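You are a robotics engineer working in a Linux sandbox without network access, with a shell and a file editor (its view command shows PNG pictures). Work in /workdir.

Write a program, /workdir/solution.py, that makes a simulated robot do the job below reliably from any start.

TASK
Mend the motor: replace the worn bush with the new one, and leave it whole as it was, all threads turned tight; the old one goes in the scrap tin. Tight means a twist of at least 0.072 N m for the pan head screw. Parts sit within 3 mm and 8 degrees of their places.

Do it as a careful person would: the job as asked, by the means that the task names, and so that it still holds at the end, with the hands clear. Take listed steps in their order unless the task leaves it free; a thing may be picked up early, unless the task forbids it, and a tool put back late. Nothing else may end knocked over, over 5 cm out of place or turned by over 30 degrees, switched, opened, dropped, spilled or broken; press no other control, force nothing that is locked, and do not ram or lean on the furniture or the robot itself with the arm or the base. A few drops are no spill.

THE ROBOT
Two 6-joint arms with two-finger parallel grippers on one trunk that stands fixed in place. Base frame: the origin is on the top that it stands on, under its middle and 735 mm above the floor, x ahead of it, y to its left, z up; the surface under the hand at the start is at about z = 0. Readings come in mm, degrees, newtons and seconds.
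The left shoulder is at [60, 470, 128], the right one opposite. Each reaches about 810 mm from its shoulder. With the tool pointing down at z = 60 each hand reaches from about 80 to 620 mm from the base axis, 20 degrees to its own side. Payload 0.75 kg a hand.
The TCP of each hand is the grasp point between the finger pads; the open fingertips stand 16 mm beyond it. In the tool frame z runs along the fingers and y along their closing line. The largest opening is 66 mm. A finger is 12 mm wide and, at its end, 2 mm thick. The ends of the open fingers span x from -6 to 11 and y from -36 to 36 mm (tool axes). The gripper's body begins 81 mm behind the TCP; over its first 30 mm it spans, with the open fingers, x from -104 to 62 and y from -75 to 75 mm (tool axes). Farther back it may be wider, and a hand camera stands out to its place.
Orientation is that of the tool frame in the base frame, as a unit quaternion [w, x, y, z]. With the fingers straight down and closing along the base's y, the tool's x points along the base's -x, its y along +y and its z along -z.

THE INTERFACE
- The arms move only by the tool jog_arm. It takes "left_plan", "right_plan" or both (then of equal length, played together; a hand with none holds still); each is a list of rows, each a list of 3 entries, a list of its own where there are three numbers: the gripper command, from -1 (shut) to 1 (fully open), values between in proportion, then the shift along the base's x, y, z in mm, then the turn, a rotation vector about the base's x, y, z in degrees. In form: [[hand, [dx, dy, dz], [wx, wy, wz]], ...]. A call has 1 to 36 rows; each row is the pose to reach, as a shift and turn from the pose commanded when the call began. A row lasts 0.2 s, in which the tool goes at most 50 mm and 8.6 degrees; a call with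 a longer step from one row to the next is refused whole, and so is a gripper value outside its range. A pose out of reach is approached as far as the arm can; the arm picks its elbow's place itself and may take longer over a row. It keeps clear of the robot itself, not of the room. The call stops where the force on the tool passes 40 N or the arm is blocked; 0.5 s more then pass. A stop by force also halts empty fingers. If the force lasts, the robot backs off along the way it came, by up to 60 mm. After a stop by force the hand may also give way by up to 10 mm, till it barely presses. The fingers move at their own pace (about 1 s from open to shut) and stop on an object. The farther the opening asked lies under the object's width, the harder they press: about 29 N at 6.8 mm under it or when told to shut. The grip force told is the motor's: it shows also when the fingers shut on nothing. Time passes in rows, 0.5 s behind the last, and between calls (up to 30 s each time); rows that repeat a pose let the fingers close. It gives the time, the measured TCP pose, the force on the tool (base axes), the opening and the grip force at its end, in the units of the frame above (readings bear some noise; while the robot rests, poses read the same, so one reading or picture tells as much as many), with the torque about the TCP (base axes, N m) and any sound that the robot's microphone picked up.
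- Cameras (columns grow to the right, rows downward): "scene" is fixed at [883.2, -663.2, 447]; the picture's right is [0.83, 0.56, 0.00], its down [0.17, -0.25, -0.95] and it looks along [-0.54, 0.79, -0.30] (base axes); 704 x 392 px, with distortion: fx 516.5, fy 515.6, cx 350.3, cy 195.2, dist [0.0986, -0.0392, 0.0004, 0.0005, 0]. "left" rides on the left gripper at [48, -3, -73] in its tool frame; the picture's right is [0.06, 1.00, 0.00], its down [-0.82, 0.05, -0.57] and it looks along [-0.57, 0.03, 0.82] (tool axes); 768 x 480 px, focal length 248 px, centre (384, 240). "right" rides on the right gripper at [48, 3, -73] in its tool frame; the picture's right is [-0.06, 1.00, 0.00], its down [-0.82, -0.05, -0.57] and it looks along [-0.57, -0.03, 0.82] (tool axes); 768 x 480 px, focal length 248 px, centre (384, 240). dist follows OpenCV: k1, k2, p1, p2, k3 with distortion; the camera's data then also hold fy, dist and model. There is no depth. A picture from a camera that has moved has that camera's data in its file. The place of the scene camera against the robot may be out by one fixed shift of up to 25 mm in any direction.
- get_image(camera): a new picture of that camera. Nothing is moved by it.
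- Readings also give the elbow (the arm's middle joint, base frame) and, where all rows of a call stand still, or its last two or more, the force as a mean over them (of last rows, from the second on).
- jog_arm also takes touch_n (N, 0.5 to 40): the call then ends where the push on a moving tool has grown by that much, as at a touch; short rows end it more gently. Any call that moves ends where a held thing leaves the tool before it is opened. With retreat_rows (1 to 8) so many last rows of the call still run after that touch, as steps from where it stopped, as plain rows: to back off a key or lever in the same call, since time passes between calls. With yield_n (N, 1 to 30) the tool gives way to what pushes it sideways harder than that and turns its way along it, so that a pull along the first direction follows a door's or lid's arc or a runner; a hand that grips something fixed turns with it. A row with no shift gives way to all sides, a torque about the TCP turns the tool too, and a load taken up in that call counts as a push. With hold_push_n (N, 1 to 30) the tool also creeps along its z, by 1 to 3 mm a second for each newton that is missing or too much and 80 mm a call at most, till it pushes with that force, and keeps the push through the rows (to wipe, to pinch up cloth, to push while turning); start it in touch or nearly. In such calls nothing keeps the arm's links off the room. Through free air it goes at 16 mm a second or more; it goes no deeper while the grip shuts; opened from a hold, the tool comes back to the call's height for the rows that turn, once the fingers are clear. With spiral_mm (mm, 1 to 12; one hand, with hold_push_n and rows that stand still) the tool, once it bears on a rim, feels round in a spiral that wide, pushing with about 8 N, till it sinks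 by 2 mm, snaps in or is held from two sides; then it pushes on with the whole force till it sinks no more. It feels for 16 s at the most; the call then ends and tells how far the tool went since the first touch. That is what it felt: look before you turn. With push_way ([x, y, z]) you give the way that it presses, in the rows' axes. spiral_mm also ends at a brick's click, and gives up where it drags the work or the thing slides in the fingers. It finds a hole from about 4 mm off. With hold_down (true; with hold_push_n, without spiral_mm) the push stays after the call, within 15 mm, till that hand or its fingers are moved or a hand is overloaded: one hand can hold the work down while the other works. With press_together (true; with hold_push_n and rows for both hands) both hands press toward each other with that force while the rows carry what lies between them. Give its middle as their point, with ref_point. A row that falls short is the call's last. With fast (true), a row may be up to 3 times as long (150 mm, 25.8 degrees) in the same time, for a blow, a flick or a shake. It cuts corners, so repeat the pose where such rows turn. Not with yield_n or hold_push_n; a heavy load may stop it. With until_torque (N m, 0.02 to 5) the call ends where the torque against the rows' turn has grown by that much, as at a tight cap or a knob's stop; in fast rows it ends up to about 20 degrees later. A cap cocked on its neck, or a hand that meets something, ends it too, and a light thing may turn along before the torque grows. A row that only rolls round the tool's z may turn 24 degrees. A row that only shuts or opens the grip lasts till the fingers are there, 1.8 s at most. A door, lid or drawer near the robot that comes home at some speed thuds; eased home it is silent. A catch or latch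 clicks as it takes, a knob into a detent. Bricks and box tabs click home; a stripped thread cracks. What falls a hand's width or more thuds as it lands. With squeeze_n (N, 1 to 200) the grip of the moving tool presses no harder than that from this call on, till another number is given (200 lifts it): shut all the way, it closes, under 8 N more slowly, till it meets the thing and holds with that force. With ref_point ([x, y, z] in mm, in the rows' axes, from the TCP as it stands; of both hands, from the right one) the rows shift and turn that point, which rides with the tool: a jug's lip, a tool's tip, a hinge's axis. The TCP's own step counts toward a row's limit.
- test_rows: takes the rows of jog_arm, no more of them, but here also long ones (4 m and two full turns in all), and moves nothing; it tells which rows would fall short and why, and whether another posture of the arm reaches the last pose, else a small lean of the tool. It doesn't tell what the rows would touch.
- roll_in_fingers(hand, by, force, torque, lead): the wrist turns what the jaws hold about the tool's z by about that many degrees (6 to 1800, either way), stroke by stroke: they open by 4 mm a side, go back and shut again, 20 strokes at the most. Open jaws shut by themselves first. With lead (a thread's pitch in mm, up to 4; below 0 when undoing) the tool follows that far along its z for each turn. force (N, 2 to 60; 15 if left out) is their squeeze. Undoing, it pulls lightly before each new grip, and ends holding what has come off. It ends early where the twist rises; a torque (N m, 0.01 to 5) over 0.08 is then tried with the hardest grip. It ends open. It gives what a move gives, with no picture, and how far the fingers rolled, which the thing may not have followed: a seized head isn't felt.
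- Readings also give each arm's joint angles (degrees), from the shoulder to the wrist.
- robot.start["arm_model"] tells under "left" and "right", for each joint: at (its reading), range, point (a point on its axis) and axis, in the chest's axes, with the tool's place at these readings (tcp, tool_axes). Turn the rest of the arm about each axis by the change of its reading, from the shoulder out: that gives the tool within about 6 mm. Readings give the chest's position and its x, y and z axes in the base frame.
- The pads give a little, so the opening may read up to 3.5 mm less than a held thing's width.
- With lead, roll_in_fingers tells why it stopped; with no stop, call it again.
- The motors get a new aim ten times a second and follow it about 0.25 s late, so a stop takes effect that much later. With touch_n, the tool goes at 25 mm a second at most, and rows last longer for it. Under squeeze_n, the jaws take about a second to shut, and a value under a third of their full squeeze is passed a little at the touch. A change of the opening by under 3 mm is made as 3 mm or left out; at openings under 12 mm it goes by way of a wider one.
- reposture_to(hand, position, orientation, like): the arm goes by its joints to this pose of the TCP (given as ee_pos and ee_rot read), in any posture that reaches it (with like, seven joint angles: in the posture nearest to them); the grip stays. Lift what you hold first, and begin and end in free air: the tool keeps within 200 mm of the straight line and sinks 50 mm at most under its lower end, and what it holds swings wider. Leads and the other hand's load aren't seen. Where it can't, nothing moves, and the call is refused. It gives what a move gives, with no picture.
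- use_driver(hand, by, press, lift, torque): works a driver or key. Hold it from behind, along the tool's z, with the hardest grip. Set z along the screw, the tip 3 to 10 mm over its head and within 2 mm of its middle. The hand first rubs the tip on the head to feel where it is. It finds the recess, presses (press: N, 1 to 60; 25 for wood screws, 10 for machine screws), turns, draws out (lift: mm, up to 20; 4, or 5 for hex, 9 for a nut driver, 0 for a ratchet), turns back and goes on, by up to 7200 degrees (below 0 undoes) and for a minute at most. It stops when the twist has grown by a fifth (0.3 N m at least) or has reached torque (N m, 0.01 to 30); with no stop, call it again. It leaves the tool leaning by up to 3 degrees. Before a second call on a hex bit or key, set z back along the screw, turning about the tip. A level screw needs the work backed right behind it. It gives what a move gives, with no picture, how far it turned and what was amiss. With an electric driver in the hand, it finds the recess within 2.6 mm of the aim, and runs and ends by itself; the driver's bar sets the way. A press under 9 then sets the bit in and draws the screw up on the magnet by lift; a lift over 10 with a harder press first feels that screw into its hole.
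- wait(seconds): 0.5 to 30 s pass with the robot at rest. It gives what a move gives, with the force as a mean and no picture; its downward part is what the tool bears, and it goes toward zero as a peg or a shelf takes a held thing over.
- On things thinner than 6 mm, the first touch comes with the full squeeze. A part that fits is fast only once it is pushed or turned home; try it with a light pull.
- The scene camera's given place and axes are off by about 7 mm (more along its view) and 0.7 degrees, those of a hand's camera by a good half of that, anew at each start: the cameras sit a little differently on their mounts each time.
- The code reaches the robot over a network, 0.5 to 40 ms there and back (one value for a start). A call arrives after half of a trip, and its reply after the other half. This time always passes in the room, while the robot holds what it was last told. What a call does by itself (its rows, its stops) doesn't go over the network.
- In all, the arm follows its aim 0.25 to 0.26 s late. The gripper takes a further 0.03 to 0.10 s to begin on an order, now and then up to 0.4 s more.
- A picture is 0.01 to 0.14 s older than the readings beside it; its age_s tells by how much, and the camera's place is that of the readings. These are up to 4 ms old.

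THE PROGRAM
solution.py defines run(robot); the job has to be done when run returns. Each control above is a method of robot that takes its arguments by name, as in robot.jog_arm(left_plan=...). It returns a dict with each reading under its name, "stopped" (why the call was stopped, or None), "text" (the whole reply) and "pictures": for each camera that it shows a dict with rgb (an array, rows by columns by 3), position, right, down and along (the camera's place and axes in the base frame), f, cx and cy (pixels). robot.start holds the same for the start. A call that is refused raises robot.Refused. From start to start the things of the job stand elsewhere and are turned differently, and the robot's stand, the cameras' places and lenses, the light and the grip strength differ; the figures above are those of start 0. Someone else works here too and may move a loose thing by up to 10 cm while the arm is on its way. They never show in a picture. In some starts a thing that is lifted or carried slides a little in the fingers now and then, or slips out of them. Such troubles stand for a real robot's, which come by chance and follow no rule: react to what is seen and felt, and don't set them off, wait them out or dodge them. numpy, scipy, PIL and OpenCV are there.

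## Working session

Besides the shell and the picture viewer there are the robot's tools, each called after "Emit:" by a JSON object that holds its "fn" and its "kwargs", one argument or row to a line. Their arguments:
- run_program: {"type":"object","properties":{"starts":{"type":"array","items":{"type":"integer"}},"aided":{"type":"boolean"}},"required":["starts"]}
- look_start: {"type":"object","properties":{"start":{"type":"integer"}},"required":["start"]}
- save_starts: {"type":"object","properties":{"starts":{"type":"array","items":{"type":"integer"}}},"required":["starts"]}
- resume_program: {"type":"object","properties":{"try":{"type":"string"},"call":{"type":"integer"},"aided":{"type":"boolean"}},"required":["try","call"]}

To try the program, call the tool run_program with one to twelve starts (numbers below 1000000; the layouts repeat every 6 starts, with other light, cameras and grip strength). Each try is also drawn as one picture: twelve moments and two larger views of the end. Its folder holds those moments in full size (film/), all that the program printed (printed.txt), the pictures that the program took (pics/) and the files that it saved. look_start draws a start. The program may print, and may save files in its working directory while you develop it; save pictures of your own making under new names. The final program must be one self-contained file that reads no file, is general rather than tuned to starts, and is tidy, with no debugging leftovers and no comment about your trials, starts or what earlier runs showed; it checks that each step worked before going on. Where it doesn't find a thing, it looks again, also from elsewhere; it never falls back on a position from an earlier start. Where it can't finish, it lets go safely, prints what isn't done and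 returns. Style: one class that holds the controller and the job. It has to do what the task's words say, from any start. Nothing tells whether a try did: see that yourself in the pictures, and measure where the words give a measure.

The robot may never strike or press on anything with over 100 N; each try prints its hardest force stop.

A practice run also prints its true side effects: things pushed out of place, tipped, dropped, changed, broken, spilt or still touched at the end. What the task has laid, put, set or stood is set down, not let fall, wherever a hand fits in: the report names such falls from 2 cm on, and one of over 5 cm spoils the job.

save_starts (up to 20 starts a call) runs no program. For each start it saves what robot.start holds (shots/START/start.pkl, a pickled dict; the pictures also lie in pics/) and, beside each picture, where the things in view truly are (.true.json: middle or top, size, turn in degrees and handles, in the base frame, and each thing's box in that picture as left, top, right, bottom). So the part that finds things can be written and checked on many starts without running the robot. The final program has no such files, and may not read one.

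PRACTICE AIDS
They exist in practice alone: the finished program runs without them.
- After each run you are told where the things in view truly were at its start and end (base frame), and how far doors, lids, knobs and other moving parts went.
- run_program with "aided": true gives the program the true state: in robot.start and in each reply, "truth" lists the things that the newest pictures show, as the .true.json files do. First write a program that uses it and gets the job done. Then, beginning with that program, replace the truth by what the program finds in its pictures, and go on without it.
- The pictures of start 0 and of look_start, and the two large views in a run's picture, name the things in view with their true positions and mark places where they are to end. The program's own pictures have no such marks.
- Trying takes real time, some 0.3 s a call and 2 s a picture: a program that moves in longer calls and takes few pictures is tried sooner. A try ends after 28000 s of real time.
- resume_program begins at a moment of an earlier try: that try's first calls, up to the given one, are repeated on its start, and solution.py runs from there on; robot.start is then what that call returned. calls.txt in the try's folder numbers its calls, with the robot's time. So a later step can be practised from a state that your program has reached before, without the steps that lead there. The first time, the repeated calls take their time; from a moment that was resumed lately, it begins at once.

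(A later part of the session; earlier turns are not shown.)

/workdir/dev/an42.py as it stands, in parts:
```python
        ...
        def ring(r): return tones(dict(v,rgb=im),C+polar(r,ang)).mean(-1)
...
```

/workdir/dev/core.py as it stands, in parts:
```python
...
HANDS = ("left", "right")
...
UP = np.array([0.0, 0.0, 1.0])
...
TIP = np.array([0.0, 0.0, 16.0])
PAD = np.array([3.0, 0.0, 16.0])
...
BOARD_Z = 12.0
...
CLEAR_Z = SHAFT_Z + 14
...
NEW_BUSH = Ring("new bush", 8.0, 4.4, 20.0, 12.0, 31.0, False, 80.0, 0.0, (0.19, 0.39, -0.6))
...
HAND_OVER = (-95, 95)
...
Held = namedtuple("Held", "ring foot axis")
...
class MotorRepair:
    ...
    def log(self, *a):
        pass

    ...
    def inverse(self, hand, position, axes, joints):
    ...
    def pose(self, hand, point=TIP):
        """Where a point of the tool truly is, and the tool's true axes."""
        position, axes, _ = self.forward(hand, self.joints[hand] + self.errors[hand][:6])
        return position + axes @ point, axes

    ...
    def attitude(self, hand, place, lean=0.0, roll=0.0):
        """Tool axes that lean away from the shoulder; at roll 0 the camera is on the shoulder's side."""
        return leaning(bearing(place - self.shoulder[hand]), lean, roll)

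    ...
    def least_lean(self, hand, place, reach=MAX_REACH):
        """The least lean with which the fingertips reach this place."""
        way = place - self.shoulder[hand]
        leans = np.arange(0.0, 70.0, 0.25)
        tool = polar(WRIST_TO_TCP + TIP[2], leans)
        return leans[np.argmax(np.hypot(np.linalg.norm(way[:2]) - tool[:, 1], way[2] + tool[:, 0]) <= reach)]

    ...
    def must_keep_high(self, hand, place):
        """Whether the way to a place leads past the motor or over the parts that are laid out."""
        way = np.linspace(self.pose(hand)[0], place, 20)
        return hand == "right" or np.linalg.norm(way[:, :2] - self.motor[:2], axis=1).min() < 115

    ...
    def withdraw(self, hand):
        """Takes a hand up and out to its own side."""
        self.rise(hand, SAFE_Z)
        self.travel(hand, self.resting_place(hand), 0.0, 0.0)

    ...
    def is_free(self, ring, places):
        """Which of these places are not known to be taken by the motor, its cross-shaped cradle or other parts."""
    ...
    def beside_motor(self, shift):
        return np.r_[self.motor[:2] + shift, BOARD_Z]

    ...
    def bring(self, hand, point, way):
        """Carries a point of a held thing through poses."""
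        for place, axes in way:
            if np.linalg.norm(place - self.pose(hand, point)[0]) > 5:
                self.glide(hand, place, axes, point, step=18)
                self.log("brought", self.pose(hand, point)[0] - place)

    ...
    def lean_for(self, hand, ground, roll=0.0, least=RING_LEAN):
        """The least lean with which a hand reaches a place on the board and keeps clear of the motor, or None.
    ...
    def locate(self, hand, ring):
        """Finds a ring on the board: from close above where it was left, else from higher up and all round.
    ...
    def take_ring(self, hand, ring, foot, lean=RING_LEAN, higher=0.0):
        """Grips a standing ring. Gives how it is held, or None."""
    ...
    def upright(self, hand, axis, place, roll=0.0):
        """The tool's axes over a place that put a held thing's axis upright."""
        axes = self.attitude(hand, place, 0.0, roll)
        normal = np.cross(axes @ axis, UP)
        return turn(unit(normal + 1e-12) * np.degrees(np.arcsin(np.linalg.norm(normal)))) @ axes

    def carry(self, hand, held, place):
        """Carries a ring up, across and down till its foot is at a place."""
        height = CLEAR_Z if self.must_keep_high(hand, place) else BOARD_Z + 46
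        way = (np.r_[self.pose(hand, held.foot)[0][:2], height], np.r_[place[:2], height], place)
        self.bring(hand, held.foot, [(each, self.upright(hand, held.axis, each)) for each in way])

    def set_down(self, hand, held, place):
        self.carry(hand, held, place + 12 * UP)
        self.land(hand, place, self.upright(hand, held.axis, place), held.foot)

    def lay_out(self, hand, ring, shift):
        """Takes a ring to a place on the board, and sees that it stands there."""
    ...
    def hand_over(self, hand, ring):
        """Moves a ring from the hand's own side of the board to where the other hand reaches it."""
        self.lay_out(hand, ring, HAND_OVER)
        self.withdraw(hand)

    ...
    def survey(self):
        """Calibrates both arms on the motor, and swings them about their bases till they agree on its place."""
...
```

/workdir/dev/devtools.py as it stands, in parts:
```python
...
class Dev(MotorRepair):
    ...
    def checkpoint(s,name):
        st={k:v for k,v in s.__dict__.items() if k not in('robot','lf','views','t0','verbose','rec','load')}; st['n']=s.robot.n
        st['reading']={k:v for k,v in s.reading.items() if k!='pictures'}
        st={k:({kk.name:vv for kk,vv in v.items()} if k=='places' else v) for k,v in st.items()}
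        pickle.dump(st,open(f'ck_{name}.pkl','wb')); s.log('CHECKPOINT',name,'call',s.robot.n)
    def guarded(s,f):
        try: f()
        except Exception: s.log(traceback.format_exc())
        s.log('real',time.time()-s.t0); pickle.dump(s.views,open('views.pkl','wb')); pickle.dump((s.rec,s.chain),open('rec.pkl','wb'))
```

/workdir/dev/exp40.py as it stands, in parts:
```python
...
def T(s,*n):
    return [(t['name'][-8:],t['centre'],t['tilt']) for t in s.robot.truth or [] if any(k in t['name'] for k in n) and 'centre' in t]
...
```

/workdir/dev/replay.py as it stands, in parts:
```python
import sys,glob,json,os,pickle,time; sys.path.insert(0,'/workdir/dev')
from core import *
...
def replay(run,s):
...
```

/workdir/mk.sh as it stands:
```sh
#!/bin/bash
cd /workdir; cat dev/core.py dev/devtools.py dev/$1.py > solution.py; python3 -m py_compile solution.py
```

Emit:
{"fn": "run_program", "kwargs": {
  "starts": [168,169,170,171],
  "aided": true
}}

```text
start 168: the program ran to its end; ended at 112 s after 89 calls; force stops 0; side effects: none; picture: runs/071_start168/film.png
truly, at the start (base frame, mm): new bush middle [480.0, 100.0, 22.0], turned 90.0 degrees; oil slinger middle [430.0, -50.0, 114.0], turned 90.0 degrees; vented end cap middle [430.0, -50.0, 104.0], turned 90.0 degrees; bush retainer middle [430.0, -50.0, 95.0], turned 90.0 degrees; pan head screw middle [405.0, -24.0, 110.0], turned 90.0 degrees; pan head screw middle [405.0, -75.0, 110.0], turned 90.0 degrees; pan head screw middle [455.0, -75.0, 110.0], turned 90.0 degrees; pan head screw middle [455.0, -24.0, 110.0], turned 90.0 degrees; scrap tin top [390.0, 250.0, 16.0], turned 90.0 degrees; motor leaflet middle [170.0, -113.0, 133.0], turned 88.0 degrees; customer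 motor middle [415.0, -50.0, 87.0], turned 90.0 degrees; motor service board middle [460.0, -50.0, 19.0], turned 90.0 degrees; scrap tin middle [390.0, 250.0, 23.0], turned 90.0 degrees; service screwdriver middle [560.0, 240.0, 27.0], turned -90.0 degrees
truly, at the end (base frame, mm): new bush middle [387.0, 21.0, 22.0], turned 95.0 degrees; oil slinger middle [430.0, -50.0, 114.0], turned 90.0 degrees; vented end cap middle [430.0, -50.0, 104.0], turned 90.0 degrees; bush retainer middle [430.0, -50.0, 95.0], turned 90.0 degrees; pan head screw middle [405.0, -24.0, 110.0], turned 90.0 degrees; pan head screw middle [405.0, -75.0, 110.0], turned 90.0 degrees; pan head screw middle [455.0, -75.0, 110.0], turned 90.0 degrees; pan head screw middle [455.0, -24.0, 110.0], turned 90.0 degrees; scrap tin top [390.0, 250.0, 16.0], turned 90.0 degrees; customer motor middle [415.0, -50.0, 87.0], turned 90.0 degrees; motor service board middle [460.0, -50.0, 19.0], turned 90.0 degrees; scrap tin middle [390.0, 250.0, 23.0], turned 90.0 degrees; motor leaflet middle [170.0, -113.0, 133.0], turned 88.0 degrees; service screwdriver middle [560.0, 240.0, 27.0], turned -90.0 degrees

start 169: the program ran to its end; ended at 286 s after 228 calls; force stops 0; side effects: none; picture: runs/071_start169/film.png
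truly, at the start (base frame, mm): new bush middle [480.0, 100.0, 22.0], turned 90.0 degrees; oil slinger middle [430.0, -50.0, 114.0], turned 90.0 degrees; vented end cap middle [430.0, -50.0, 104.0], turned 90.0 degrees; bush retainer middle [430.0, -50.0, 95.0], turned 90.0 degrees; pan head screw middle [405.0, -24.0, 110.0], turned 90.0 degrees; pan head screw middle [405.0, -75.0, 110.0], turned 90.0 degrees; pan head screw middle [455.0, -75.0, 110.0], turned 90.0 degrees; pan head screw middle [455.0, -24.0, 110.0], turned 90.0 degrees; scrap tin top [390.0, 250.0, 16.0], turned 90.0 degrees; motor leaflet middle [164.0, -117.0, 133.0], turned 90.0 degrees; customer motor middle [415.0, -50.0, 87.0], turned 90.0 degrees; scrap tin middle [390.0, 250.0, 23.0], turned 90.0 degrees; motor service board middle [460.0, -50.0, 19.0], turned 90.0 degrees; service screwdriver middle [560.0, 240.0, 27.0], turned -90.0 degrees
truly, at the end (base frame, mm): new bush middle [372.0, -200.0, 22.0], turned 56.0 degrees; oil slinger middle [430.0, -50.0, 114.0], turned 90.0 degrees; vented end cap middle [430.0, -50.0, 104.0], turned 90.0 degrees; bush retainer middle [430.0, -50.0, 95.0], turned 90.0 degrees; pan head screw middle [405.0, -24.0, 110.0], turned 90.0 degrees; pan head screw middle [405.0, -75.0, 110.0], turned 90.0 degrees; pan head screw middle [456.0, -75.0, 110.0], turned 90.0 degrees; pan head screw middle [455.0, -24.0, 110.0], turned 90.0 degrees; scrap tin top [390.0, 250.0, 16.0], turned 90.0 degrees; scrap tin middle [390.0, 250.0, 23.0], turned 90.0 degrees; service screwdriver middle [560.0, 240.0, 27.0], turned -90.0 degrees; customer motor middle [415.0, -50.0, 87.0], turned 90.0 degrees; motor leaflet middle [164.0, -117.0, 133.0], turned 90.0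 degrees; motor service board middle [460.0, -50.0, 19.0], turned 90.0 degrees

start 170: the program ran to its end; ended at 135 s after 107 calls; force stops 0; side effects: mo bush is still touched; picture: runs/071_start170/film.png
truly, at the start (base frame, mm): new bush middle [480.0, 100.0, 22.0], turned 90.0 degrees; oil slinger middle [430.0, -50.0, 114.0], turned 90.0 degrees; vented end cap middle [430.0, -50.0, 104.0], turned 90.0 degrees; bush retainer middle [430.0, -50.0, 95.0], turned 90.0 degrees; pan head screw middle [405.0, -24.0, 110.0], turned 90.0 degrees; pan head screw middle [405.0, -75.0, 110.0], turned 90.0 degrees; pan head screw middle [455.0, -75.0, 110.0], turned 90.0 degrees; pan head screw middle [455.0, -24.0, 110.0], turned 90.0 degrees; scrap tin top [390.0, 250.0, 16.0], turned 90.0 degrees; customer motor middle [415.0, -50.0, 87.0], turned 90.0 degrees; motor leaflet middle [175.0, -35.0, 133.0], turned 88.0 degrees; scrap tin middle [390.0, 250.0, 23.0], turned 90.0 degrees; motor service board middle [460.0, -50.0, 19.0], turned 90.0 degrees; service screwdriver middle [560.0, 240.0, 27.0], turned -90.0 degrees
truly, at the end (base frame, mm): new bush middle [388.0, 22.0, 187.0], turned 78.0 degrees; oil slinger middle [430.0, -50.0, 114.0], turned 90.0 degrees; vented end cap middle [430.0, -50.0, 104.0], turned 90.0 degrees; bush retainer middle [430.0, -50.0, 95.0], turned 90.0 degrees; pan head screw middle [405.0, -24.0, 110.0], turned 90.0 degrees; pan head screw middle [405.0, -75.0, 110.0], turned 90.0 degrees; pan head screw middle [455.0, -75.0, 110.0], turned 90.0 degrees; pan head screw middle [455.0, -24.0, 110.0], turned 90.0 degrees; scrap tin top [390.0, 250.0, 16.0], turned 90.0 degrees; customer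 motor middle [415.0, -50.0, 87.0], turned 90.0 degrees; motor service board middle [460.0, -50.0, 19.0], turned 90.0 degrees; motor leaflet middle [175.0, -35.0, 133.0], turned 88.0 degrees; scrap tin middle [390.0, 250.0, 23.0], turned 90.0 degrees; service screwdriver middle [560.0, 240.0, 27.0], turned -90.0 degrees

start 171: the program ran to its end; ended at 292 s after 226 calls; force stops 0; side effects: none; picture: runs/071_start171/film.png
truly, at the start (base frame, mm): new bush middle [480.0, 100.0, 22.0], turned 90.0 degrees; oil slinger middle [430.0, -50.0, 114.0], turned 90.0 degrees; vented end cap middle [430.0, -50.0, 104.0], turned 90.0 degrees; pan head screw middle [405.0, -25.0, 110.0], turned 90.0 degrees; pan head screw middle [405.0, -75.0, 110.0], turned 90.0 degrees; pan head screw middle [455.0, -75.0, 110.0], turned 90.0 degrees; pan head screw middle [455.0, -25.0, 110.0], turned 90.0 degrees; scrap tin top [390.0, 250.0, 16.0], turned 90.0 degrees; motor leaflet middle [180.0, -73.0, 133.0], turned 88.0 degrees; customer motor middle [415.0, -50.0, 87.0], turned 90.0 degrees; motor service board middle [460.0, -50.0, 19.0], turned 90.0 degrees; scrap tin middle [390.0, 250.0, 23.0], turned 90.0 degrees; service screwdriver middle [560.0, 240.0, 27.0], turned -90.0 degrees
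truly, at the end (base frame, mm): new bush middle [371.0, -200.0, 22.0], turned 56.0 degrees; oil slinger middle [430.0, -50.0, 114.0], turned 90.0 degrees; vented end cap middle [430.0, -50.0, 104.0], turned 90.0 degrees; bush retainer middle [430.0, -50.0, 95.0], turned 90.0 degrees; pan head screw middle [405.0, -25.0, 110.0], turned 90.0 degrees; pan head screw middle [405.0, -75.0, 110.0], turned 90.0 degrees; pan head screw middle [455.0, -75.0, 110.0], turned 90.0 degrees; pan head screw middle [455.0, -25.0, 110.0], turned 90.0 degrees; scrap tin top [390.0, 250.0, 16.0], turned 90.0 degrees; scrap tin middle [390.0, 250.0, 23.0], turned 90.0 degrees; service screwdriver middle [560.0, 240.0, 27.0], turned -90.0 degrees; customer motor middle [415.0, -50.0, 87.0], turned 90.0 degrees; motor leaflet middle [180.0, -73.0, 133.0], turned 88.0 degrees; motor service board middle [460.0, -50.0, 19.0], turned 90.0 degrees
```

```bash
cd /workdir; for s in 168 170 169 171; do echo "#### $s"; sed -n '/CHECKPOINT cal/,$p' runs/071_start$s/log.txt | grep -v "settled\|brought" | cut -c1-190 | tail -75; done
```

```text
#### 168
[65 85s] CHECKPOINT cal call 65
[65 85s] variant 1
[65 85s] ===== left (-45, 72) (-95, 95) None
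[71 90s] view 18 left tip [420.98 149.5  196.07] gap 65.9
[71 90s] ring new bush [479.85 101.09  12.  ] 0.64 0.76 [0.16 0.29] -0.61 1.0
[71 90s] fallen new bush 0.73 [481.94  99.57  12.  ] [0. 0. 1.]
[75 94s] view 19 left tip [479.8  101.18  74.15] gap 65.9
[75 94s] ring new bush [480.75 100.08  12.  ] 0.72 0.95 [0.21 0.42] -0.57 1.0
[75 94s] fallen new bush 0.76 [480.92 100.49  12.  ] [0. 0. 1.]
[83 102s] view 20 left tip [483.26  97.71  25.57] gap 14.8
[83 102s] took new bush [ 7.51 -0.   27.82] [ 6.92 -0.05 28.01] 0.93 14.8 30.8
[83 102s] PICKED [480.75 100.08  12.  ] [('new bush', [480.0, 99.0, 22.0], 0), ('er motor', [415.0, -50.0, 87.0], 0)]
[86 109s] STOP stopped in row 9 (left hand): the held thing left the tool; the commanded pose is now the measured one
[87 110s] SLIPPED new bush [388.41  19.22  35.78] 8.9
[89 112s] Traceback (most recent call last):
  File "solution.py", line 1876, in guarded
    try: f()
         ~^^
  File "solution.py", line 1917, in <lambda>
    s=D2(robot,None); s.guarded(lambda: go(s))
                                        ~~^^^
  File "solution.py", line 1911, in go
    move(s,'left',(-45,72),HAND_OVER); s.withdraw('left')
    ~~~~^^^^^^^^^^^^^^^^^^^^^^^^^^^^^
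  File "solution.py", line 1895, in move
    s.set_down(hand,held,s.beside_motor(shift)); s.log('PUT',s.beside_motor(shift))
    ~~~~~~~~~~^^^^^^^^^^^^^^^^^^^^^^^^^^^^^^^^^
  File "solution.py", line 1254, in set_down
    self.carry(hand, held, place + 12 * UP)
    ~~~~~~~~~~^^^^^^^^^^^^^^^^^^^^^^^^^^^^^
  File "solution.py", line 1251, in carry
    self.bring(hand, held.foot, [(each, self.upright(hand, held.axis, each)) for each in way])
    ~~~~~~~~~~^^^^^^^^^^^^^^^^^^^^^^^^^^^^^^^^^^^^^^^^^^^^^^^^^^^^^^^^^^^^^^^^^^^^^^^^^^^^^^^^
  File "solution.py", line 1075, in bring
    self.glide(hand, place, axes, point, step=18)
    ~~~~~~~~~~^^^^^^^^^^^^^^^^^^^^^^^^^^^^^^^^^^^
  File "solution.py", line 444, in glide
    self.follow(hand, poses, point, free)
    ~~~~~~~~~~~^^^^^^^^^^^^^^^^^^^^^^^^^^
  File "solution.py", line 431, in follow
    done = self.send(hand, aims)
  File "solution.py", line 1854, in send
    q0=s.joints[hand].copy(); a0=s.aim[hand].copy(); ok=super().send(hand,aims,gaps,**o); r=s.reading
                                                        ~~~~~~~~~~~~^^^^^^^^^^^^^^^^^^^^
  File "solution.py", line 374, in send
    self.check_loads(hand if "left the tool" in (reply["stopped"] or "") else None)
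    ~~~~~~~~~~~~~~~~^^^^^^^^^^^^^^^^^^^^^^^^^^^^^^^^^^^^^^^^^^^^^^^^^^^^^^^^^^^^^^^
  File "solution.py", line 385, in check_loads
    raise Slipped(f"the {ring.name} slipped out of the fingers")
<run_path>.Slipped: the new bush slipped out of the fingers

[89 112s] real 69.05
#### 170
[65 86s] CHECKPOINT cal call 65
[65 86s] variant 0
[65 86s] ===== left (-45, 72) None None
[71 91s] view 18 left tip [426.61 153.11 196.59] gap 65.9
[71 91s] ring new bush [484.73 103.74  12.  ] 0.59 0.8 [0.17 0.36] -0.65 1.0
[71 91s] fallen new bush 0.69 [485.02 103.45  12.  ] [0. 0. 1.]
[75 95s] view 19 left tip [485.39 105.3   75.14] gap 65.9
[75 95s] ring new bush [485.32 104.24  12.  ] 0.64 1.0 [0.2  0.42] -0.62 1.0
[75 95s] fallen new bush 0.73 [485.31 104.55  12.  ] [0. 0. 1.]
[81 102s] view 20 left tip [487.71 101.66  24.96] gap 14.7
[81 102s] took new bush [ 7.37 -0.   27.22] [ 6.96  0.1  27.36] 0.91 14.7 32.6
[81 102s] PICKED [485.32 104.24  12.  ] [('new bush', [479.0, 100.0, 22.0], 0), ('er motor', [415.0, -50.0, 87.0], 0)]
[85 110s] set down new bush [ 2.26 -0.09 -0.57] [-0.5, 0.5, 6.0]
[87 113s] PUT [391.43  24.92  12.  ]
[87 113s] ===== left (50, 72) None None
[94 120s] view 21 left tip [427.24 155.05 196.92] gap 65.8
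[94 120s] ring new bush [392.61  23.91  12.  ] 0.74 0.98 [0.17 0.43] -0.49 0.92
[94 120s] fallen new bush 0.81 [392.71  24.45  12.  ] [0. 0. 1.]
[98 124s] view 22 left tip [395.23  23.52  76.36] gap 65.8
[98 124s] ring new bush [392.81  25.05  12.  ] 0.67 0.89 [0.17 0.39] -0.33 0.96
[98 124s] fallen new bush 0.68 [392.92  24.8   12.  ] [0. 0. 1.]
[106 133s] view 23 left tip [394.8   22.23  25.71] gap 14.7
[106 133s] took new bush [ 7.54  0.   27.96] [ 7.01  0.07 28.13] 0.89 14.7 33.5
[106 133s] PICKED [392.81  25.05  12.  ] [('new bush', [387.0, 22.0, 22.0], 0), ('er motor', [415.0, -50.0, 87.0], 0)]
[107 135s] Traceback (most recent call last):
  File "solution.py", line 1876, in guarded
    try: f()
         ~^^
  File "solution.py", line 1917, in <lambda>
    s=D2(robot,None); s.guarded(lambda: go(s))
                                        ~~^^^
  File "solution.py", line 1904, in go
    move(s,'left',(50,72),None,None)
    ~~~~^^^^^^^^^^^^^^^^^^^^^^^^^^^^
  File "solution.py", line 1895, in move
    s.set_down(hand,held,s.beside_motor(shift)); s.log('PUT',s.beside_motor(shift))
    ~~~~~~~~~~^^^^^^^^^^^^^^^^^^^^^^^^^^^^^^^^^
  File "solution.py", line 1254, in set_down
    self.carry(hand, held, place + 12 * UP)
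    ~~~~~~~~~~^^^^^^^^^^^^^^^^^^^^^^^^^^^^^
  File "solution.py", line 1251, in carry
    self.bring(hand, held.foot, [(each, self.upright(hand, held.axis, each)) for each in way])
    ~~~~~~~~~~^^^^^^^^^^^^^^^^^^^^^^^^^^^^^^^^^^^^^^^^^^^^^^^^^^^^^^^^^^^^^^^^^^^^^^^^^^^^^^^^
  File "solution.py", line 1075, in bring
    self.glide(hand, place, axes, point, step=18)
    ~~~~~~~~~~^^^^^^^^^^^^^^^^^^^^^^^^^^^^^^^^^^^
  File "solution.py", line 444, in glide
    self.follow(hand, poses, point, free)
    ~~~~~~~~~~~^^^^^^^^^^^^^^^^^^^^^^^^^^
  File "solution.py", line 424, in follow
    raise Unfinished(f"a place is out of the {hand} arm's reach")
<run_path>.Unfinished: a place is out of the left arm's reach

[107 135s] real 88.39
#### 169
[65 85s] CHECKPOINT cal call 65
[65 85s] variant 1
[65 85s] ===== left (-45, 72) (-95, 95) None
[71 90s] view 18 left tip [423.11 157.35 195.39] gap 65.9
[71 90s] ring new bush [480.13 107.87  12.  ] 0.65 0.96 [0.17 0.37] -0.68 1.0
[71 90s] fallen new bush 0.72 [480.55 107.87  12.  ] [0. 0. 1.]
[75 94s] view 19 left tip [478.78 107.25  73.35] gap 65.9
[75 94s] ring new bush [480.53 107.49  12.  ] 0.69 0.98 [0.2  0.42] -0.62 1.0
[75 94s] fallen new bush 0.75 [480.11 107.89  12.  ] [0. 0. 1.]
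[81 101s] view 20 left tip [481.77 106.91  22.31] gap 14.8
[81 101s] took new bush [ 4.41  0.   25.41] [ 4.31  0.08 25.44] 0.91 14.8 33.3
[81 101s] PICKED [480.53 107.49  12.  ] [('new bush', [480.0, 100.0, 22.0], 0), ('er motor', [415.0, -50.0, 87.0], 0)]
[85 109s] set down new bush [-0.15 -0.87  0.09] [0.3, 0.6, 5.7]
[87 111s] PUT [387.65  29.04  12.  ]
[89 117s] ===== right (-55, -80) (-55, -150) None
[94 123s] view 21 right tip [338.54  52.67  74.02] gap 65.9
[94 123s] fallen new bush 0.0
[98 127s] view 22 right tip [338.69  51.2  195.42] gap 65.9
[98 127s] ring new bush [387.16  26.68  12.  ] 0.64 1.0 [0.14 0.31] -0.35 0.96
[98 127s] fallen new bush 0.71 [386.33  26.37  12.  ] [0. 0. 1.]
[104 137s] view 23 left tip [387.61  26.22  74.46] gap 65.9
[104 137s] ring new bush [387.94  27.63  12.  ] 0.65 0.89 [0.18 0.4 ] -0.36 1.0
[104 137s] fallen new bush 0.69 [388.05  27.36  12.  ] [0. 0. 1.]
[110 144s] view 24 left tip [391.23  25.61  24.07] gap 14.8
[110 144s] took new bush [ 7.16 -0.   26.35] [ 7.33  0.05 26.29] 0.82 14.8 32.8
[114 151s] set down new bush [ 0.35 -0.91  0.16] [-1.1, 1.7, 10.5]
[120 156s] view 25 left tip [340.16  48.5   76.01] gap 65.9
[120 156s] ring new bush [337.78  50.97  12.  ] 0.74 0.96 [0.2  0.39] -0.57 1.0
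[120 156s] fallen new bush 0.79 [338.18  50.91  12.  ] [0. 0. 1.]
[127 168s] view 26 right tip [338.97  50.77  74.24] gap 65.9
[127 168s] ring new bush [337.35  50.93  12.  ] 0.48 0.96 [0.15 0.37] -0.32 1.0
[127 168s] fallen new bush 0.54 [337.79  50.27  12.  ] [0. 0. 1.]
[137 178s] view 27 right tip [339.58  53.51  26.23] gap 14.8
[137 178s] took new bush [ 7.57  0.   28.5 ] [ 5.98 -0.02 29.02] 0.78 14.8 32.7
[137 178s] PICKED [337.35  50.93  12.  ] [('new bush', [337.0, 46.0, 22.0], 0), ('er motor', [415.0, -50.0, 87.0], 0)]
[141 187s] set down new bush [-0.    0.52  0.12] [-3.3, -2.5, 10.9]
[143 189s] PUT [ 377.65 -122.96   12.  ]
[143 189s] ===== right (-95, -45) (-55, -150) right
[149 196s] view 28 right tip [ 376.73 -192.05   74.6 ] gap 65.9
[149 196s] fallen new bush 0.0
[153 199s] view 29 right tip [ 377.31 -193.09  195.75] gap 65.9
[157 202s] view 30 right tip [ 328.48 -133.99  194.83] gap 65.9
[161 205s] view 31 right tip [ 327.24 -252.63  194.17] gap 65.9
[165 208s] view 32 right tip [ 428.6  -191.2   196.03] gap 65.9
[169 211s] view 33 right tip [388.38 -72.31 194.85] gap 65.9
[173 216s] view 34 right tip [ 387.55 -312.13  196.35] gap 65.9
[179 223s] view 35 left tip [ 327.7  -134.99  193.12] gap 65.9
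[183 226s] view 36 left tip [386.86 -70.79 194.64] gap 65.9
[184 229s] ring new bush [ 376.36 -123.49   12.  ] 0.43 0.73 [0.05 0.24] -0.4 0.67
[184 229s] fallen new bush 0.0
[188 234s] view 37 right tip [ 376.98 -123.75   74.26] gap 65.9
[188 234s] ring new bush [ 377.58 -123.25   12.  ] 0.53 1.0 [0.18 0.4 ] -0.36 1.0
[188 234s] fallen new bush 0.58 [ 377.63 -123.31   12.  ] [0. 0. 1.]
[194 240s] view 38 right tip [ 379.45 -121.79   23.49] gap 14.8
[194 240s] took new bush [ 5.75  0.   26.22] [ 5.17 -0.18 26.41] 0.78 14.8 33.0
[194 240s] PICKED [ 377.58 -123.25   12.  ] [('new bush', [373.0, -130.0, 22.0], 0), ('er motor', [415.0, -50.0, 87.0], 0)]
[198 248s] set down new bush [-0.4   1.5  -0.17] [-1.0, -1.8, 9.0]
[200 250s] PUT [337.65 -87.96  12.  ]
[200 250s] ===== right (-55, -150) (-55, -150) None
[206 257s] view 39 right tip [ 376.14 -192.32   76.23] gap 65.9
[206 257s] fallen new bush 0.0
[210 260s] view 40 right tip [ 378.62 -193.28  195.25] gap 65.9
[210 260s] ring new bush [335.62 -88.63  12.  ] 0.51 0.84 [0.16 0.35] -0.37 0.92
[210 260s] fallen new bush 0.6 [335.79 -89.31  12.  ] [0. 0. 1.]
[214 264s] view 41 right tip [336.74 -89.27  74.56] gap 65.9
[214 264s] ring new bush [337.06 -87.27  12.  ] 0.55 0.96 [0.16 0.4 ] -0.28 0.96
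[214 264s] fallen new bush 0.0
[220 271s] view 42 right tip [339.49 -85.13  24.43] gap 14.8
[220 271s] took new bush [ 6.88 -0.   26.83] [ 6.2  -0.1  27.05] 0.82 14.8 32.7
[220 271s] PICKED [337.06 -87.27  12.  ] [('new bush', [334.0, -94.0, 22.0], 0), ('er motor', [415.0, -50.0, 87.0], 0)]
[224 279s] set down new bush [ 0.8  -0.31  0.12] [-3.7, -1.9, 12.0]
[226 281s] PUT [ 377.65 -192.96   12.  ]
[228 286s] real 217.16
#### 171
[69 91s] CHECKPOINT cal call 69
[69 91s] variant 1
[69 91s] ===== left (-45, 72) (-95, 95) None
[75 96s] view 19 left tip [429.17 152.59 195.22] gap 65.9
[75 96s] ring new bush [487.04 104.23  12.  ] 0.56 0.8 [0.17 0.37] -0.79 1.0
[75 96s] fallen new bush 0.69 [487.51 104.03  12.  ] [0. 0. 1.]
[79 100s] view 20 left tip [487.31 104.08  73.74] gap 65.9
[79 100s] ring new bush [487.05 103.32  12.  ] 0.67 1.0 [0.19 0.4 ] -0.71 1.0
[79 100s] fallen new bush 0.73 [486.87 103.66  12.  ] [0. 0. 1.]
[85 107s] view 21 left tip [488.59 101.54  24.17] gap 14.7
[85 107s] took new bush [ 6.01  0.   26.83] [ 6.13  0.14 26.79] 0.93 14.7 32.9
[85 107s] PICKED [487.05 103.32  12.  ] [('new bush', [480.0, 100.0, 22.0], 0), ('er motor', [415.0, -50.0, 87.0], 0)]
[89 116s] set down new bush [ 0.9  -0.83  0.34] [-0.5, 0.2, 5.2]
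[91 118s] PUT [393.8   24.59  12.  ]
[93 124s] ===== right (-55, -80) (-55, -150) None
[98 131s] view 22 right tip [344.45  48.66  76.36] gap 65.9
[98 131s] fallen new bush 0.0
[102 134s] view 23 right tip [344.36  49.99 194.44] gap 65.9
[102 134s] ring new bush [394.57  23.61  12.  ] 0.66 1.0 [0.14 0.29] -0.24 0.96
[102 134s] fallen new bush 0.72 [393.75  23.09  12.  ] [0. 0. 1.]
[108 144s] view 24 left tip [393.31  22.73  75.14] gap 65.6
[108 144s] ring new bush [395.24  23.54  12.  ] 0.68 0.95 [0.16 0.38] -0.26 0.96
[108 144s] fallen new bush 0.69 [395.37  23.25  12.  ] [0. 0. 1.]
[114 151s] view 25 left tip [398.19  21.83  23.68] gap 14.7
[114 151s] took new bush [ 6.63 -0.   26.11] [ 6.55 -0.02 26.14] 0.89 14.7 33.2
[118 159s] set down new bush [ 0.5  -1.18  0.02] [-0.9, 2.8, 5.5]
[124 165s] view 26 left tip [347.    42.36  78.11] gap 65.6
[124 165s] ring new bush [344.35  46.95  12.  ] 0.73 0.95 [0.19 0.37] -0.62 1.0
[124 165s] fallen new bush 0.79 [344.69  47.22  12.  ] [0. 0. 1.]
[131 177s] view 27 right tip [347.06  46.66  72.8 ] gap 65.9
[131 177s] ring new bush [343.91  48.01  12.  ] 0.52 0.96 [0.16 0.35] -0.28 1.0
[131 177s] fallen new bush 0.57 [344.33  47.23  12.  ] [0. 0. 1.]
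[139 185s] view 28 right tip [345.44  49.94  26.3 ] gap 14.7
[139 185s] took new bush [ 6.72  0.   28.85] [ 5.64 -0.22 29.2 ] 0.85 14.7 33.4
[139 185s] PICKED [343.91  48.01  12.  ] [('new bush', [338.0, 45.0, 22.0], 0), ('er motor', [415.0, -50.0, 87.0], 0)]
[143 194s] set down new bush [-0.37  1.   -0.59] [-2.8, -2.4, 10.3]
[145 196s] PUT [ 383.8  -127.41   12.  ]
[145 196s] ===== right (-95, -45) (-55, -150) right
[151 203s] view 29 right tip [ 382.58 -198.86   76.15] gap 65.9
[151 203s] fallen new bush 0.0
[155 207s] view 30 right tip [ 386.11 -196.85  195.5 ] gap 65.9
[159 210s] view 31 right tip [ 334.91 -136.87  197.47] gap 65.9
[163 213s] view 32 right tip [ 333.87 -257.61  195.49] gap 65.9
[167 216s] view 33 right tip [ 433.01 -197.04  195.19] gap 65.9
[171 220s] view 34 right tip [395.41 -77.69 193.69] gap 65.9
[175 224s] view 35 right tip [ 394.64 -317.2   196.73] gap 65.9
[181 230s] view 36 left tip [394.74 -77.98 193.08] gap 65.6
[182 234s] ring new bush [ 382.5  -128.07   12.  ] 0.61 0.98 [0.2  0.42] -0.69 0.96
[182 234s] fallen new bush 0.7 [ 382.49 -128.04   12.  ] [0. 0. 1.]
[186 239s] view 37 right tip [ 384.21 -129.87   73.33] gap 65.9
[186 239s] ring new bush [ 383.18 -127.86   12.  ] 0.47 0.98 [0.17 0.38] -0.4 1.0
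[186 239s] fallen new bush 0.53 [ 383.29 -127.99   12.  ] [0. 0. 1.]
[192 245s] view 38 right tip [ 384.88 -124.98   25.11] gap 14.7
[192 245s] took new bush [ 7.14 -0.   27.46] [ 6.71 -0.17 27.6 ] 0.84 14.7 32.7
[192 245s] PICKED [ 383.18 -127.86   12.  ] [('new bush', [373.0, -130.0, 22.0], 0), ('er motor', [415.0, -50.0, 87.0], 0)]
[196 253s] set down new bush [ 0.88 -0.49  0.11] [-1.8, -4.0, 10.9]
[198 255s] PUT [343.8  -92.41  12.  ]
[198 255s] ===== right (-55, -150) (-55, -150) None
[204 262s] view 39 right tip [ 384.77 -198.62   75.16] gap 65.9
[204 262s] fallen new bush 0.0
[208 266s] view 40 right tip [ 384.86 -198.33  195.06] gap 65.9
[208 266s] ring new bush [345.01 -95.82  12.  ] 0.52 0.89 [0.15 0.31] -0.37 0.88
[208 266s] fallen new bush 0.63 [345.2 -96.8  12. ] [0. 0. 1.]
[212 270s] view 41 right tip [347.23 -96.57  73.77] gap 65.9
[212 270s] ring new bush [344.69 -93.52  12.  ] 0.56 0.93 [0.16 0.37] -0.34 0.96
[212 270s] fallen new bush 0.0
[218 277s] view 42 right tip [345.97 -90.78  24.71] gap 14.7
[218 277s] took new bush [ 6.75  0.   27.17] [ 5.94 -0.11 27.43] 0.91 14.7 32.8
[218 277s] PICKED [344.69 -93.52  12.  ] [('new bush', [335.0, -96.0, 22.0], 0), ('er motor', [415.0, -50.0, 87.0], 0)]
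[222 285s] set down new bush [-0.87  0.99 -0.72] [-4.0, -1.6, 11.4]
[224 287s] PUT [ 383.8  -197.41   12.  ]
[226 292s] real 214.54
```

```bash
cd /workdir; grep -n "def least_lean" -B12 -A14 dev/core.py; sed -n 408,474p dev/core.py; grep -n "def bring" -A22 dev/core.py; grep -n "MOTOR_OUTLINE =" -B2 -A4 dev/core.py
```

```text
323-
324-    def gap(self, hand):
325-        return self.reading[hand + "_finger_gap"]
326-
327-    def attitude(self, hand, place, lean=0.0, roll=0.0):
328-        """Tool axes that lean away from the shoulder; at roll 0 the camera is on the shoulder's side."""
329-        return leaning(bearing(place - self.shoulder[hand]), lean, roll)
330-
331-    def facing_out(self, hand, place, lean):
332-        """Tool axes with the camera on the far side and the closing line level."""
333-        return leaning(bearing(place - self.shoulder[hand]) - 180 - CAP_ROLL, lean, 180)
334-
335:    def least_lean(self, hand, place, reach=MAX_REACH):
336-        """The least lean with which the fingertips reach this place."""
337-        way = place - self.shoulder[hand]
338-        leans = np.arange(0.0, 70.0, 0.25)
339-        tool = polar(WRIST_TO_TCP + TIP[2], leans)
340-        return leans[np.argmax(np.hypot(np.linalg.norm(way[:2]) - tool[:, 1], way[2] + tool[:, 0]) <= reach)]
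341-
342-    # ---------------------------------------------------------------- motion
343-
344-    def band(self, hand, joints):
345-        """How far each joint's aim leads it when it creeps down (row 0) or up (row 1) against friction."""
346-        position, axes, _ = self.forward(hand, joints)
347-        load = np.linalg.norm((position - WRIST_TO_TCP * axes[:, 2] - self.shoulder[hand])[:2]) - 400
348-        return np.array([[-0.25, -1.52 - 0.0058 * load, -1.05, -0.2, -0.3, -0.3],
349-                         [0.28, -0.32 - 0.0015 * load, 0.05, 0.2, 0.15, 0.35]])
            if heading[j]:
                side = int(heading[j] > 0)
                if (joints[j] - before[j]) * heading[j] > 0.5:
                    shift[:, j] += 0.4 * np.clip(lead[side, j] - shift[side, j], -1, 1)

    def follow(self, hand, poses, point=TIP, free=True):
        """Carries a point of the tool through poses, with the aim leading each joint by its friction.
        A free move is one that should touch nothing."""
        offsets = self.errors[hand][:6]
        before = joints = self.joints[hand]
        lead = self.aim[hand] - joints
        anchor, heading, aims = joints.copy(), np.zeros(6), []
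        for index, (place, axes) in enumerate(poses, 1):
            joints, miss = self.inverse(hand, place - axes @ point, axes, joints + offsets)
            joints = joints - offsets
            if miss > (2 if index == len(poses) else 25):
                raise Unfinished(f"a place is out of the {hand} arm's reach")
            moving = np.abs(joints - anchor) > 0.08
            heading[moving] = np.sign(joints - anchor)[moving]
            anchor[moving] = joints[moving]
            band = self.band(hand, joints) + self.band_shift[hand]
            lead = np.where(heading > 0, band[1], np.where(heading < 0, band[0], lead))
            aims.append(joints + lead)
        done = self.send(hand, aims)
        if free and not done:
            raise Stopped(f"the {hand} arm was stopped on its way")
        if free:
            self.learn_band(hand, before, heading)

    def glide(self, hand, place, axes=None, point=TIP, step=25.0, free=True):
        """Carries a point of the tool along a straight line."""
        origin, origin_axes = self.pose(hand, point)
        swing = np.zeros(3) if axes is None else turn_of(axes @ origin_axes.T)
        count = int(max(np.linalg.norm(place - origin) / step, np.linalg.norm(swing) / 6.0)) + 1
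        shares = np.arange(1, count + 1) / count
        poses = [(origin + (place - origin) * share, turn(swing * share) @ origin_axes) for share in shares]
        self.follow(hand, poses, point, free)

    def lean_and_roll(self, hand):
        place, axes = self.pose(hand)
        lean = np.degrees(np.arcsin(axes[:, 2] @ unit((place - self.shoulder[hand]) * [1, 1, 0])))
        roll = bearing(self.attitude(hand, place, lean).T @ axes[:, 0])
        return lean, roll

    def travel(self, hand, place, lean=0.0, roll=None, step=30.0, free=True):
        """Carries the fingertips along a straight line, leaning more than asked only where the reach demands.
        Without a roll, the tool also keeps its sideways slant."""
        origin, origin_axes = self.pose(hand)
        first = np.array(self.lean_and_roll(hand))
        last = np.array([max(lean, self.least_lean(hand, place)), first[1] if roll is None else roll])
        rest = turn_of(origin_axes @ self.attitude(hand, origin, *first).T)
        swing = (np.linalg.norm(np.r_[last - first, rest])
                 + abs(bearing(place - self.shoulder[hand]) - bearing(origin - self.shoulder[hand])))
        count = int(max(np.linalg.norm(place - origin) / step, swing / 6.5)) + 1
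        poses, straighten = [], roll is not None
        for share in np.arange(1, count + 1) / count:
            way, (lean, roll) = origin + (place - origin) * share, first + (last - first) * share
            axes = self.attitude(hand, way, max(lean, self.least_lean(hand, way)), roll)
            poses.append((way, turn(rest * (1 - share * straighten)) @ axes))
        self.follow(hand, poses, free=free)

    def rise(self, hand, z, step=12.0):
        """Lifts the fingertips straight up to a height."""
        place = self.pose(hand)[0]
        if place[2] < z - 4:
            self.travel(hand, np.r_[place[:2], z], self.lean_and_roll(hand)[0], step=step, free=False)

1071:    def bring(self, hand, point, way):
1072-        """Carries a point of a held thing through poses."""
1073-        for place, axes in way:
1074-            if np.linalg.norm(place - self.pose(hand, point)[0]) > 5:
1075-                self.glide(hand, place, axes, point, step=18)
1076-                self.log("brought", self.pose(hand, point)[0] - place)
1077-
1078-    def land(self, hand, place, axes, point):
1079-        """Lowers a point of a held thing till it bears on a place, and lets go."""
1080-        self.bring(hand, point, [(place + 12 * UP, axes)])
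1081-        self.glide(hand, place - 2.5 * UP, axes, point, step=3, free=False)
1082-        self.log("set down", self.load[hand].name, self.pose(hand, point)[0] - place, self.reading[hand + "_ft_force"])
1083-        self.let_go(hand)
1084-
1085-    def draw_off(self, hand, point, axes, clear):
1086-        """Lifts a point of a held thing up the shaft, past a height. Tells whether it got there;
1087-        if the thing sticks, takes it back down and lets go."""
1088-        seat = self.pose(hand, point)[0]
1089-        for extra in (10, 20):
1090-            self.glide(hand, self.on_shaft(clear + extra), axes, point, step=6, free=False)
1091-            self.log("drawn", self.pose(hand, point)[0] - self.on_shaft(clear), self.gap(hand))
1092-            if self.pose(hand, point)[0][2] > clear:
1093-                return True
231-    for radius, pitch, count in ((24.5, 22.0, 3), (34.0, 15.4, 4), (43.5, 13.0, 5))])
232-# Points on the open motor, from the foot of its axis: the shaft, the posts, the body and its box.
233:MOTOR_OUTLINE = np.concatenate([polar(0, 0, [130, SHAFT_Z]), polar(45, np.arange(45, 360, 90), POST_Z),
234-                                polar(48, np.arange(0, 360, 20), 75), polar(80, [165, 180, 195], 60)])
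235-
236-
237-class Unfinished(Exception):
```

```bash
cd /workdir; python3 - <<'EOF'
s=open('dev/core.py').read()
s=s.replace('''    def carry(self, hand, held, place):
        """Carries a ring up, across and down till its foot is at a place."""
        height = CLEAR_Z if self.must_keep_high(hand, place) else BOARD_Z + 46
        way = (np.r_[self.pose(hand, held.foot)[0][:2], height], np.r_[place[:2], height], place)
        self.bring(hand, held.foot, [(each, self.upright(hand, held.axis, each)) for each in way])
''','''    def carrying_axes(self, hand, held, place):
        """The tool's axes that hold a ring upright at a place, or tilted as little as the reach demands."""
        axes = self.upright(hand, held.axis, place)
        lacking = self.least_lean(hand, place + axes @ (TIP - held.foot)) - np.degrees(np.arccos(-axes[2, 2]))
        return self.attitude(hand, place, max(lacking, 0.0)) @ self.attitude(hand, place).T @ axes

    def carry(self, hand, held, place):
        """Carries a ring up, across and down till its foot is at a place."""
        height = CLEAR_Z if self.must_keep_high(hand, place) else BOARD_Z + 46
        way = (np.r_[self.pose(hand, held.foot)[0][:2], height], np.r_[place[:2], height], place)
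        self.bring(hand, held.foot, [(each, self.carrying_axes(hand, held, each)) for each in way])
''')
open('dev/core.py','w').write(s)
EOF
cat > /tmp/t6.py <<'EOF'
import sys,re; sys.path.insert(0,'/workdir/dev')
from replay import *
m,V=replay('069',212); m.log=lambda *a:None
print(m.motor, m.errors)
xs=np.arange(310,611,15); ys=np.arange(250,-420,-20)
def ok(hand,g,new):
    lean=m.lean_for(hand,g)
    if not lean: return None
    A=m.attitude(hand,g,lean); ring=NEW_BUSH
    tcp=g+ring.hold*UP-A@PAD; held=Held(ring,A.T@(g-tcp),A.T@UP)
    way=np.linspace(g,m.beside_motor(HAND_OVER),20)
    high=hand=='right' or np.linalg.norm(way[:,:2]-m.motor[:2],axis=1).min()<115
    worst=0
    q=m.joints[hand]
    for p in (g,np.r_[g[:2],CLEAR_Z if high else 58]):
        B=m.carrying_axes(hand,held,p) if new else m.upright(hand,held.axis,p)
        for _ in range(3): q,miss=m.inverse(hand,p-B@held.foot,B,q)
        worst=max(worst,miss)
    return worst<2
m.places={}
print('   y   old',' '*18,'new')
for y in ys:
    row=[]
    for new in (0,1):
        r=''
        for x in xs:
            g=np.array([x+6,y+2,12.])
            if not m.is_free(NEW_BUSH,g): r+='#'; continue
            a=[ok(h,g,new) for h in HANDS]
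            r+='!' if False in a else 'B' if all(a) else 'L' if a[0] else 'R' if a[1] else '.'
        row.append(r)
    print(f'{y:5d}',*row,sep='  ')
EOF
time python3 /tmp/t6.py
```

```text
[436.32 -47.76 115.    -0.01] {'left': array([-0.9 ,  0.11, -0.43,  0.56,  0.5 , -0.79,  0.85,  1.69, -4.07, -0.01,  0.61,  0.02]), 'right': array([-0.71,  0.06, -0.02,  2.28, -1.74, -0.96, -0.24,  2.83, -3.94,  0.39,  0.59,  0.26])}
   y   old                    new
  250  LLLLLLLLLLLLLLLLLLLLL  LLLLLLLLLLLLLLLLLLLLL
  230  LLLLLLLLLLLLLLLLLLLLL  LLLLLLLLLLLLLLLLLLLLL
  210  LLLLLLLLLLLLLLLLLLLLL  LLLLLLLLLLLLLLLLLLLLL
  190  LLLLLLLLLLLLLLLLLLLLL  LLLLLLLLLLLLLLLLLLLLL
  170  LLLLLLLLLLLLLLLLLLLLL  LLLLLLLLLLLLLLLLLLLLL
  150  LLLLLLLLLLLLLLLLLLLLL  LLLLLLLLLLLLLLLLLLLLL
  130  LLLLLLLLLLLLLLLLLLLLL  LLLLLLLLLLLLLLLLLLLLL
  110  LLLLLLLLLLLLLLLLLLLL!  LLLLLLLLLLLLLLLLLLLLL
   90  LLLLLLLLLLLLLLL!!!!!!  LLLLLLLLLLLLLLLLLLLLL
   70  LLLLLLLLLLLLLL!!!!!!!  LLLLLLLLLLLLLLLLLLLLL
   50  LBBLLLLLLLLLL!!!!!!!.  LBBLLLLLLLLLLLLLLLLL.
   30  LBBLLLLLLLL!!!!!!!!..  LBBLLLLLLLLLLLLLLLL..
   10  LLLLLL#####..!LL.!...  LLLLLL#####..LLL.L...
  -10  BLLLLL######.........  BLLLLL######.........
  -30  BLL###########.......  BLL###########.......
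  -50  BR.###########.......  BR.###########.......
  -70  BRR###########......!  BRR###########......L
  -90  RRRRR.#####.........R  RRRRR.#####.........R
 -110  RRRRRR#####..RR..!!!!  RRRRRR#####..RR..RRRR
 -130  RRRRRRRRRR.RRRRRR!!!R  RRRRRRRRRR.RRRRRRRRRR
 -150  RRRRRRRRRRRRRRRRRR!R!  RRRRRRRRRRRRRRRRRRRRR
 -170  RRRRRRRRRRRRRRRRRR!!!  RRRRRRRRRRRRRRRRRRRRR
 -190  RRRRRRRRRRRRRRRRRRR!!  RRRRRRRRRRRRRRRRRRRRR
 -210  RRRRRRRRRRRRRRRRRRRR!  RRRRRRRRRRRRRRRRRRRRR
 -230  RRRRRRRRRRRRRRRRRRRRR  RRRRRRRRRRRRRRRRRRRRR
 -250  RRRRRRRRRRRRRRRRRRRRR  RRRRRRRRRRRRRRRRRRRRR
 -270  RRRRRRRRRRRRRRRRRRRRR  RRRRRRRRRRRRRRRRRRRRR
 -290  RRRRRRRRRRRRRRRRRRRRR  RRRRRRRRRRRRRRRRRRRRR
 -310  RRRRRRRRRRRRRRRRRRRRR  RRRRRRRRRRRRRRRRRRRRR
 -330  RRRRRRRRRRRRRRRRRRRRR  RRRRRRRRRRRRRRRRRRRRR
 -350  RRRRRRRRRRRRRRRRRRRRR  RRRRRRRRRRRRRRRRRRRRR
 -370  RRRRRRRRRRRRRRRRRRRRR  RRRRRRRRRRRRRRRRRRRRR
 -390  RRRRRRRRRRRRRRRRRRRRR  RRRRRRRRRRRRRRRRRRRRR
 -410  RRRRRRRRRRRRRRRRRRRRR  RRRRRRRRRRRRRRRRRRRRR
real	0m6.494s
user	0m6.193s
sys	0m0.421s
```

```bash
cd /workdir; cat > dev/exp41.py <<'EOF'
def T(s,*n):
    return [(t['name'][-8:],t['centre'],t['tilt']) for t in s.robot.truth or [] if any(k in t['name'] for k in n) and 'centre' in t]
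def shove(s,hand,shift,lean):
    s.log('===== shove',hand,shift,lean)
    for _ in range(3):
        with suppress(Slipped):
            g,ax=s.locate(hand,NEW_BUSH)
            held=s.take_ring(hand,NEW_BUSH,g,lean)
            s.set_down(hand,held,s.beside_motor(shift)); s.log('PUT',s.beside_motor(shift)); break
    s.withdraw(hand)
def go(s):
    s.survey(); s.checkpoint('cal')
    k=int(round(s.robot.start['left_ee_pos'][0]*10))%2
    s.log('variant',k)
    for shift,lean in (((60,80),26),((130,100),32),((95,65),32))[k:k+2]:
        shove(s,'left',shift,lean); del s.places[NEW_BUSH]
        s.log('===== hand over'); s.hand_over('left',NEW_BUSH); s.log('TRUE',T(s,'new bush','customer','screwdriver'))
    shove(s,'right',(130,-90),26); s.places[NEW_BUSH]=s.beside_motor((60,-150))
    s.log('===== lay out'); s.lay_out('right',NEW_BUSH,HAND_OVER); s.log('TRUE',T(s,'new bush','customer'))
    s.withdraw('right')
def run(robot):
    s=Dev(robot,None); s.guarded(lambda: go(s))
EOF
./mk.sh exp41
```

```text
(no output)
```

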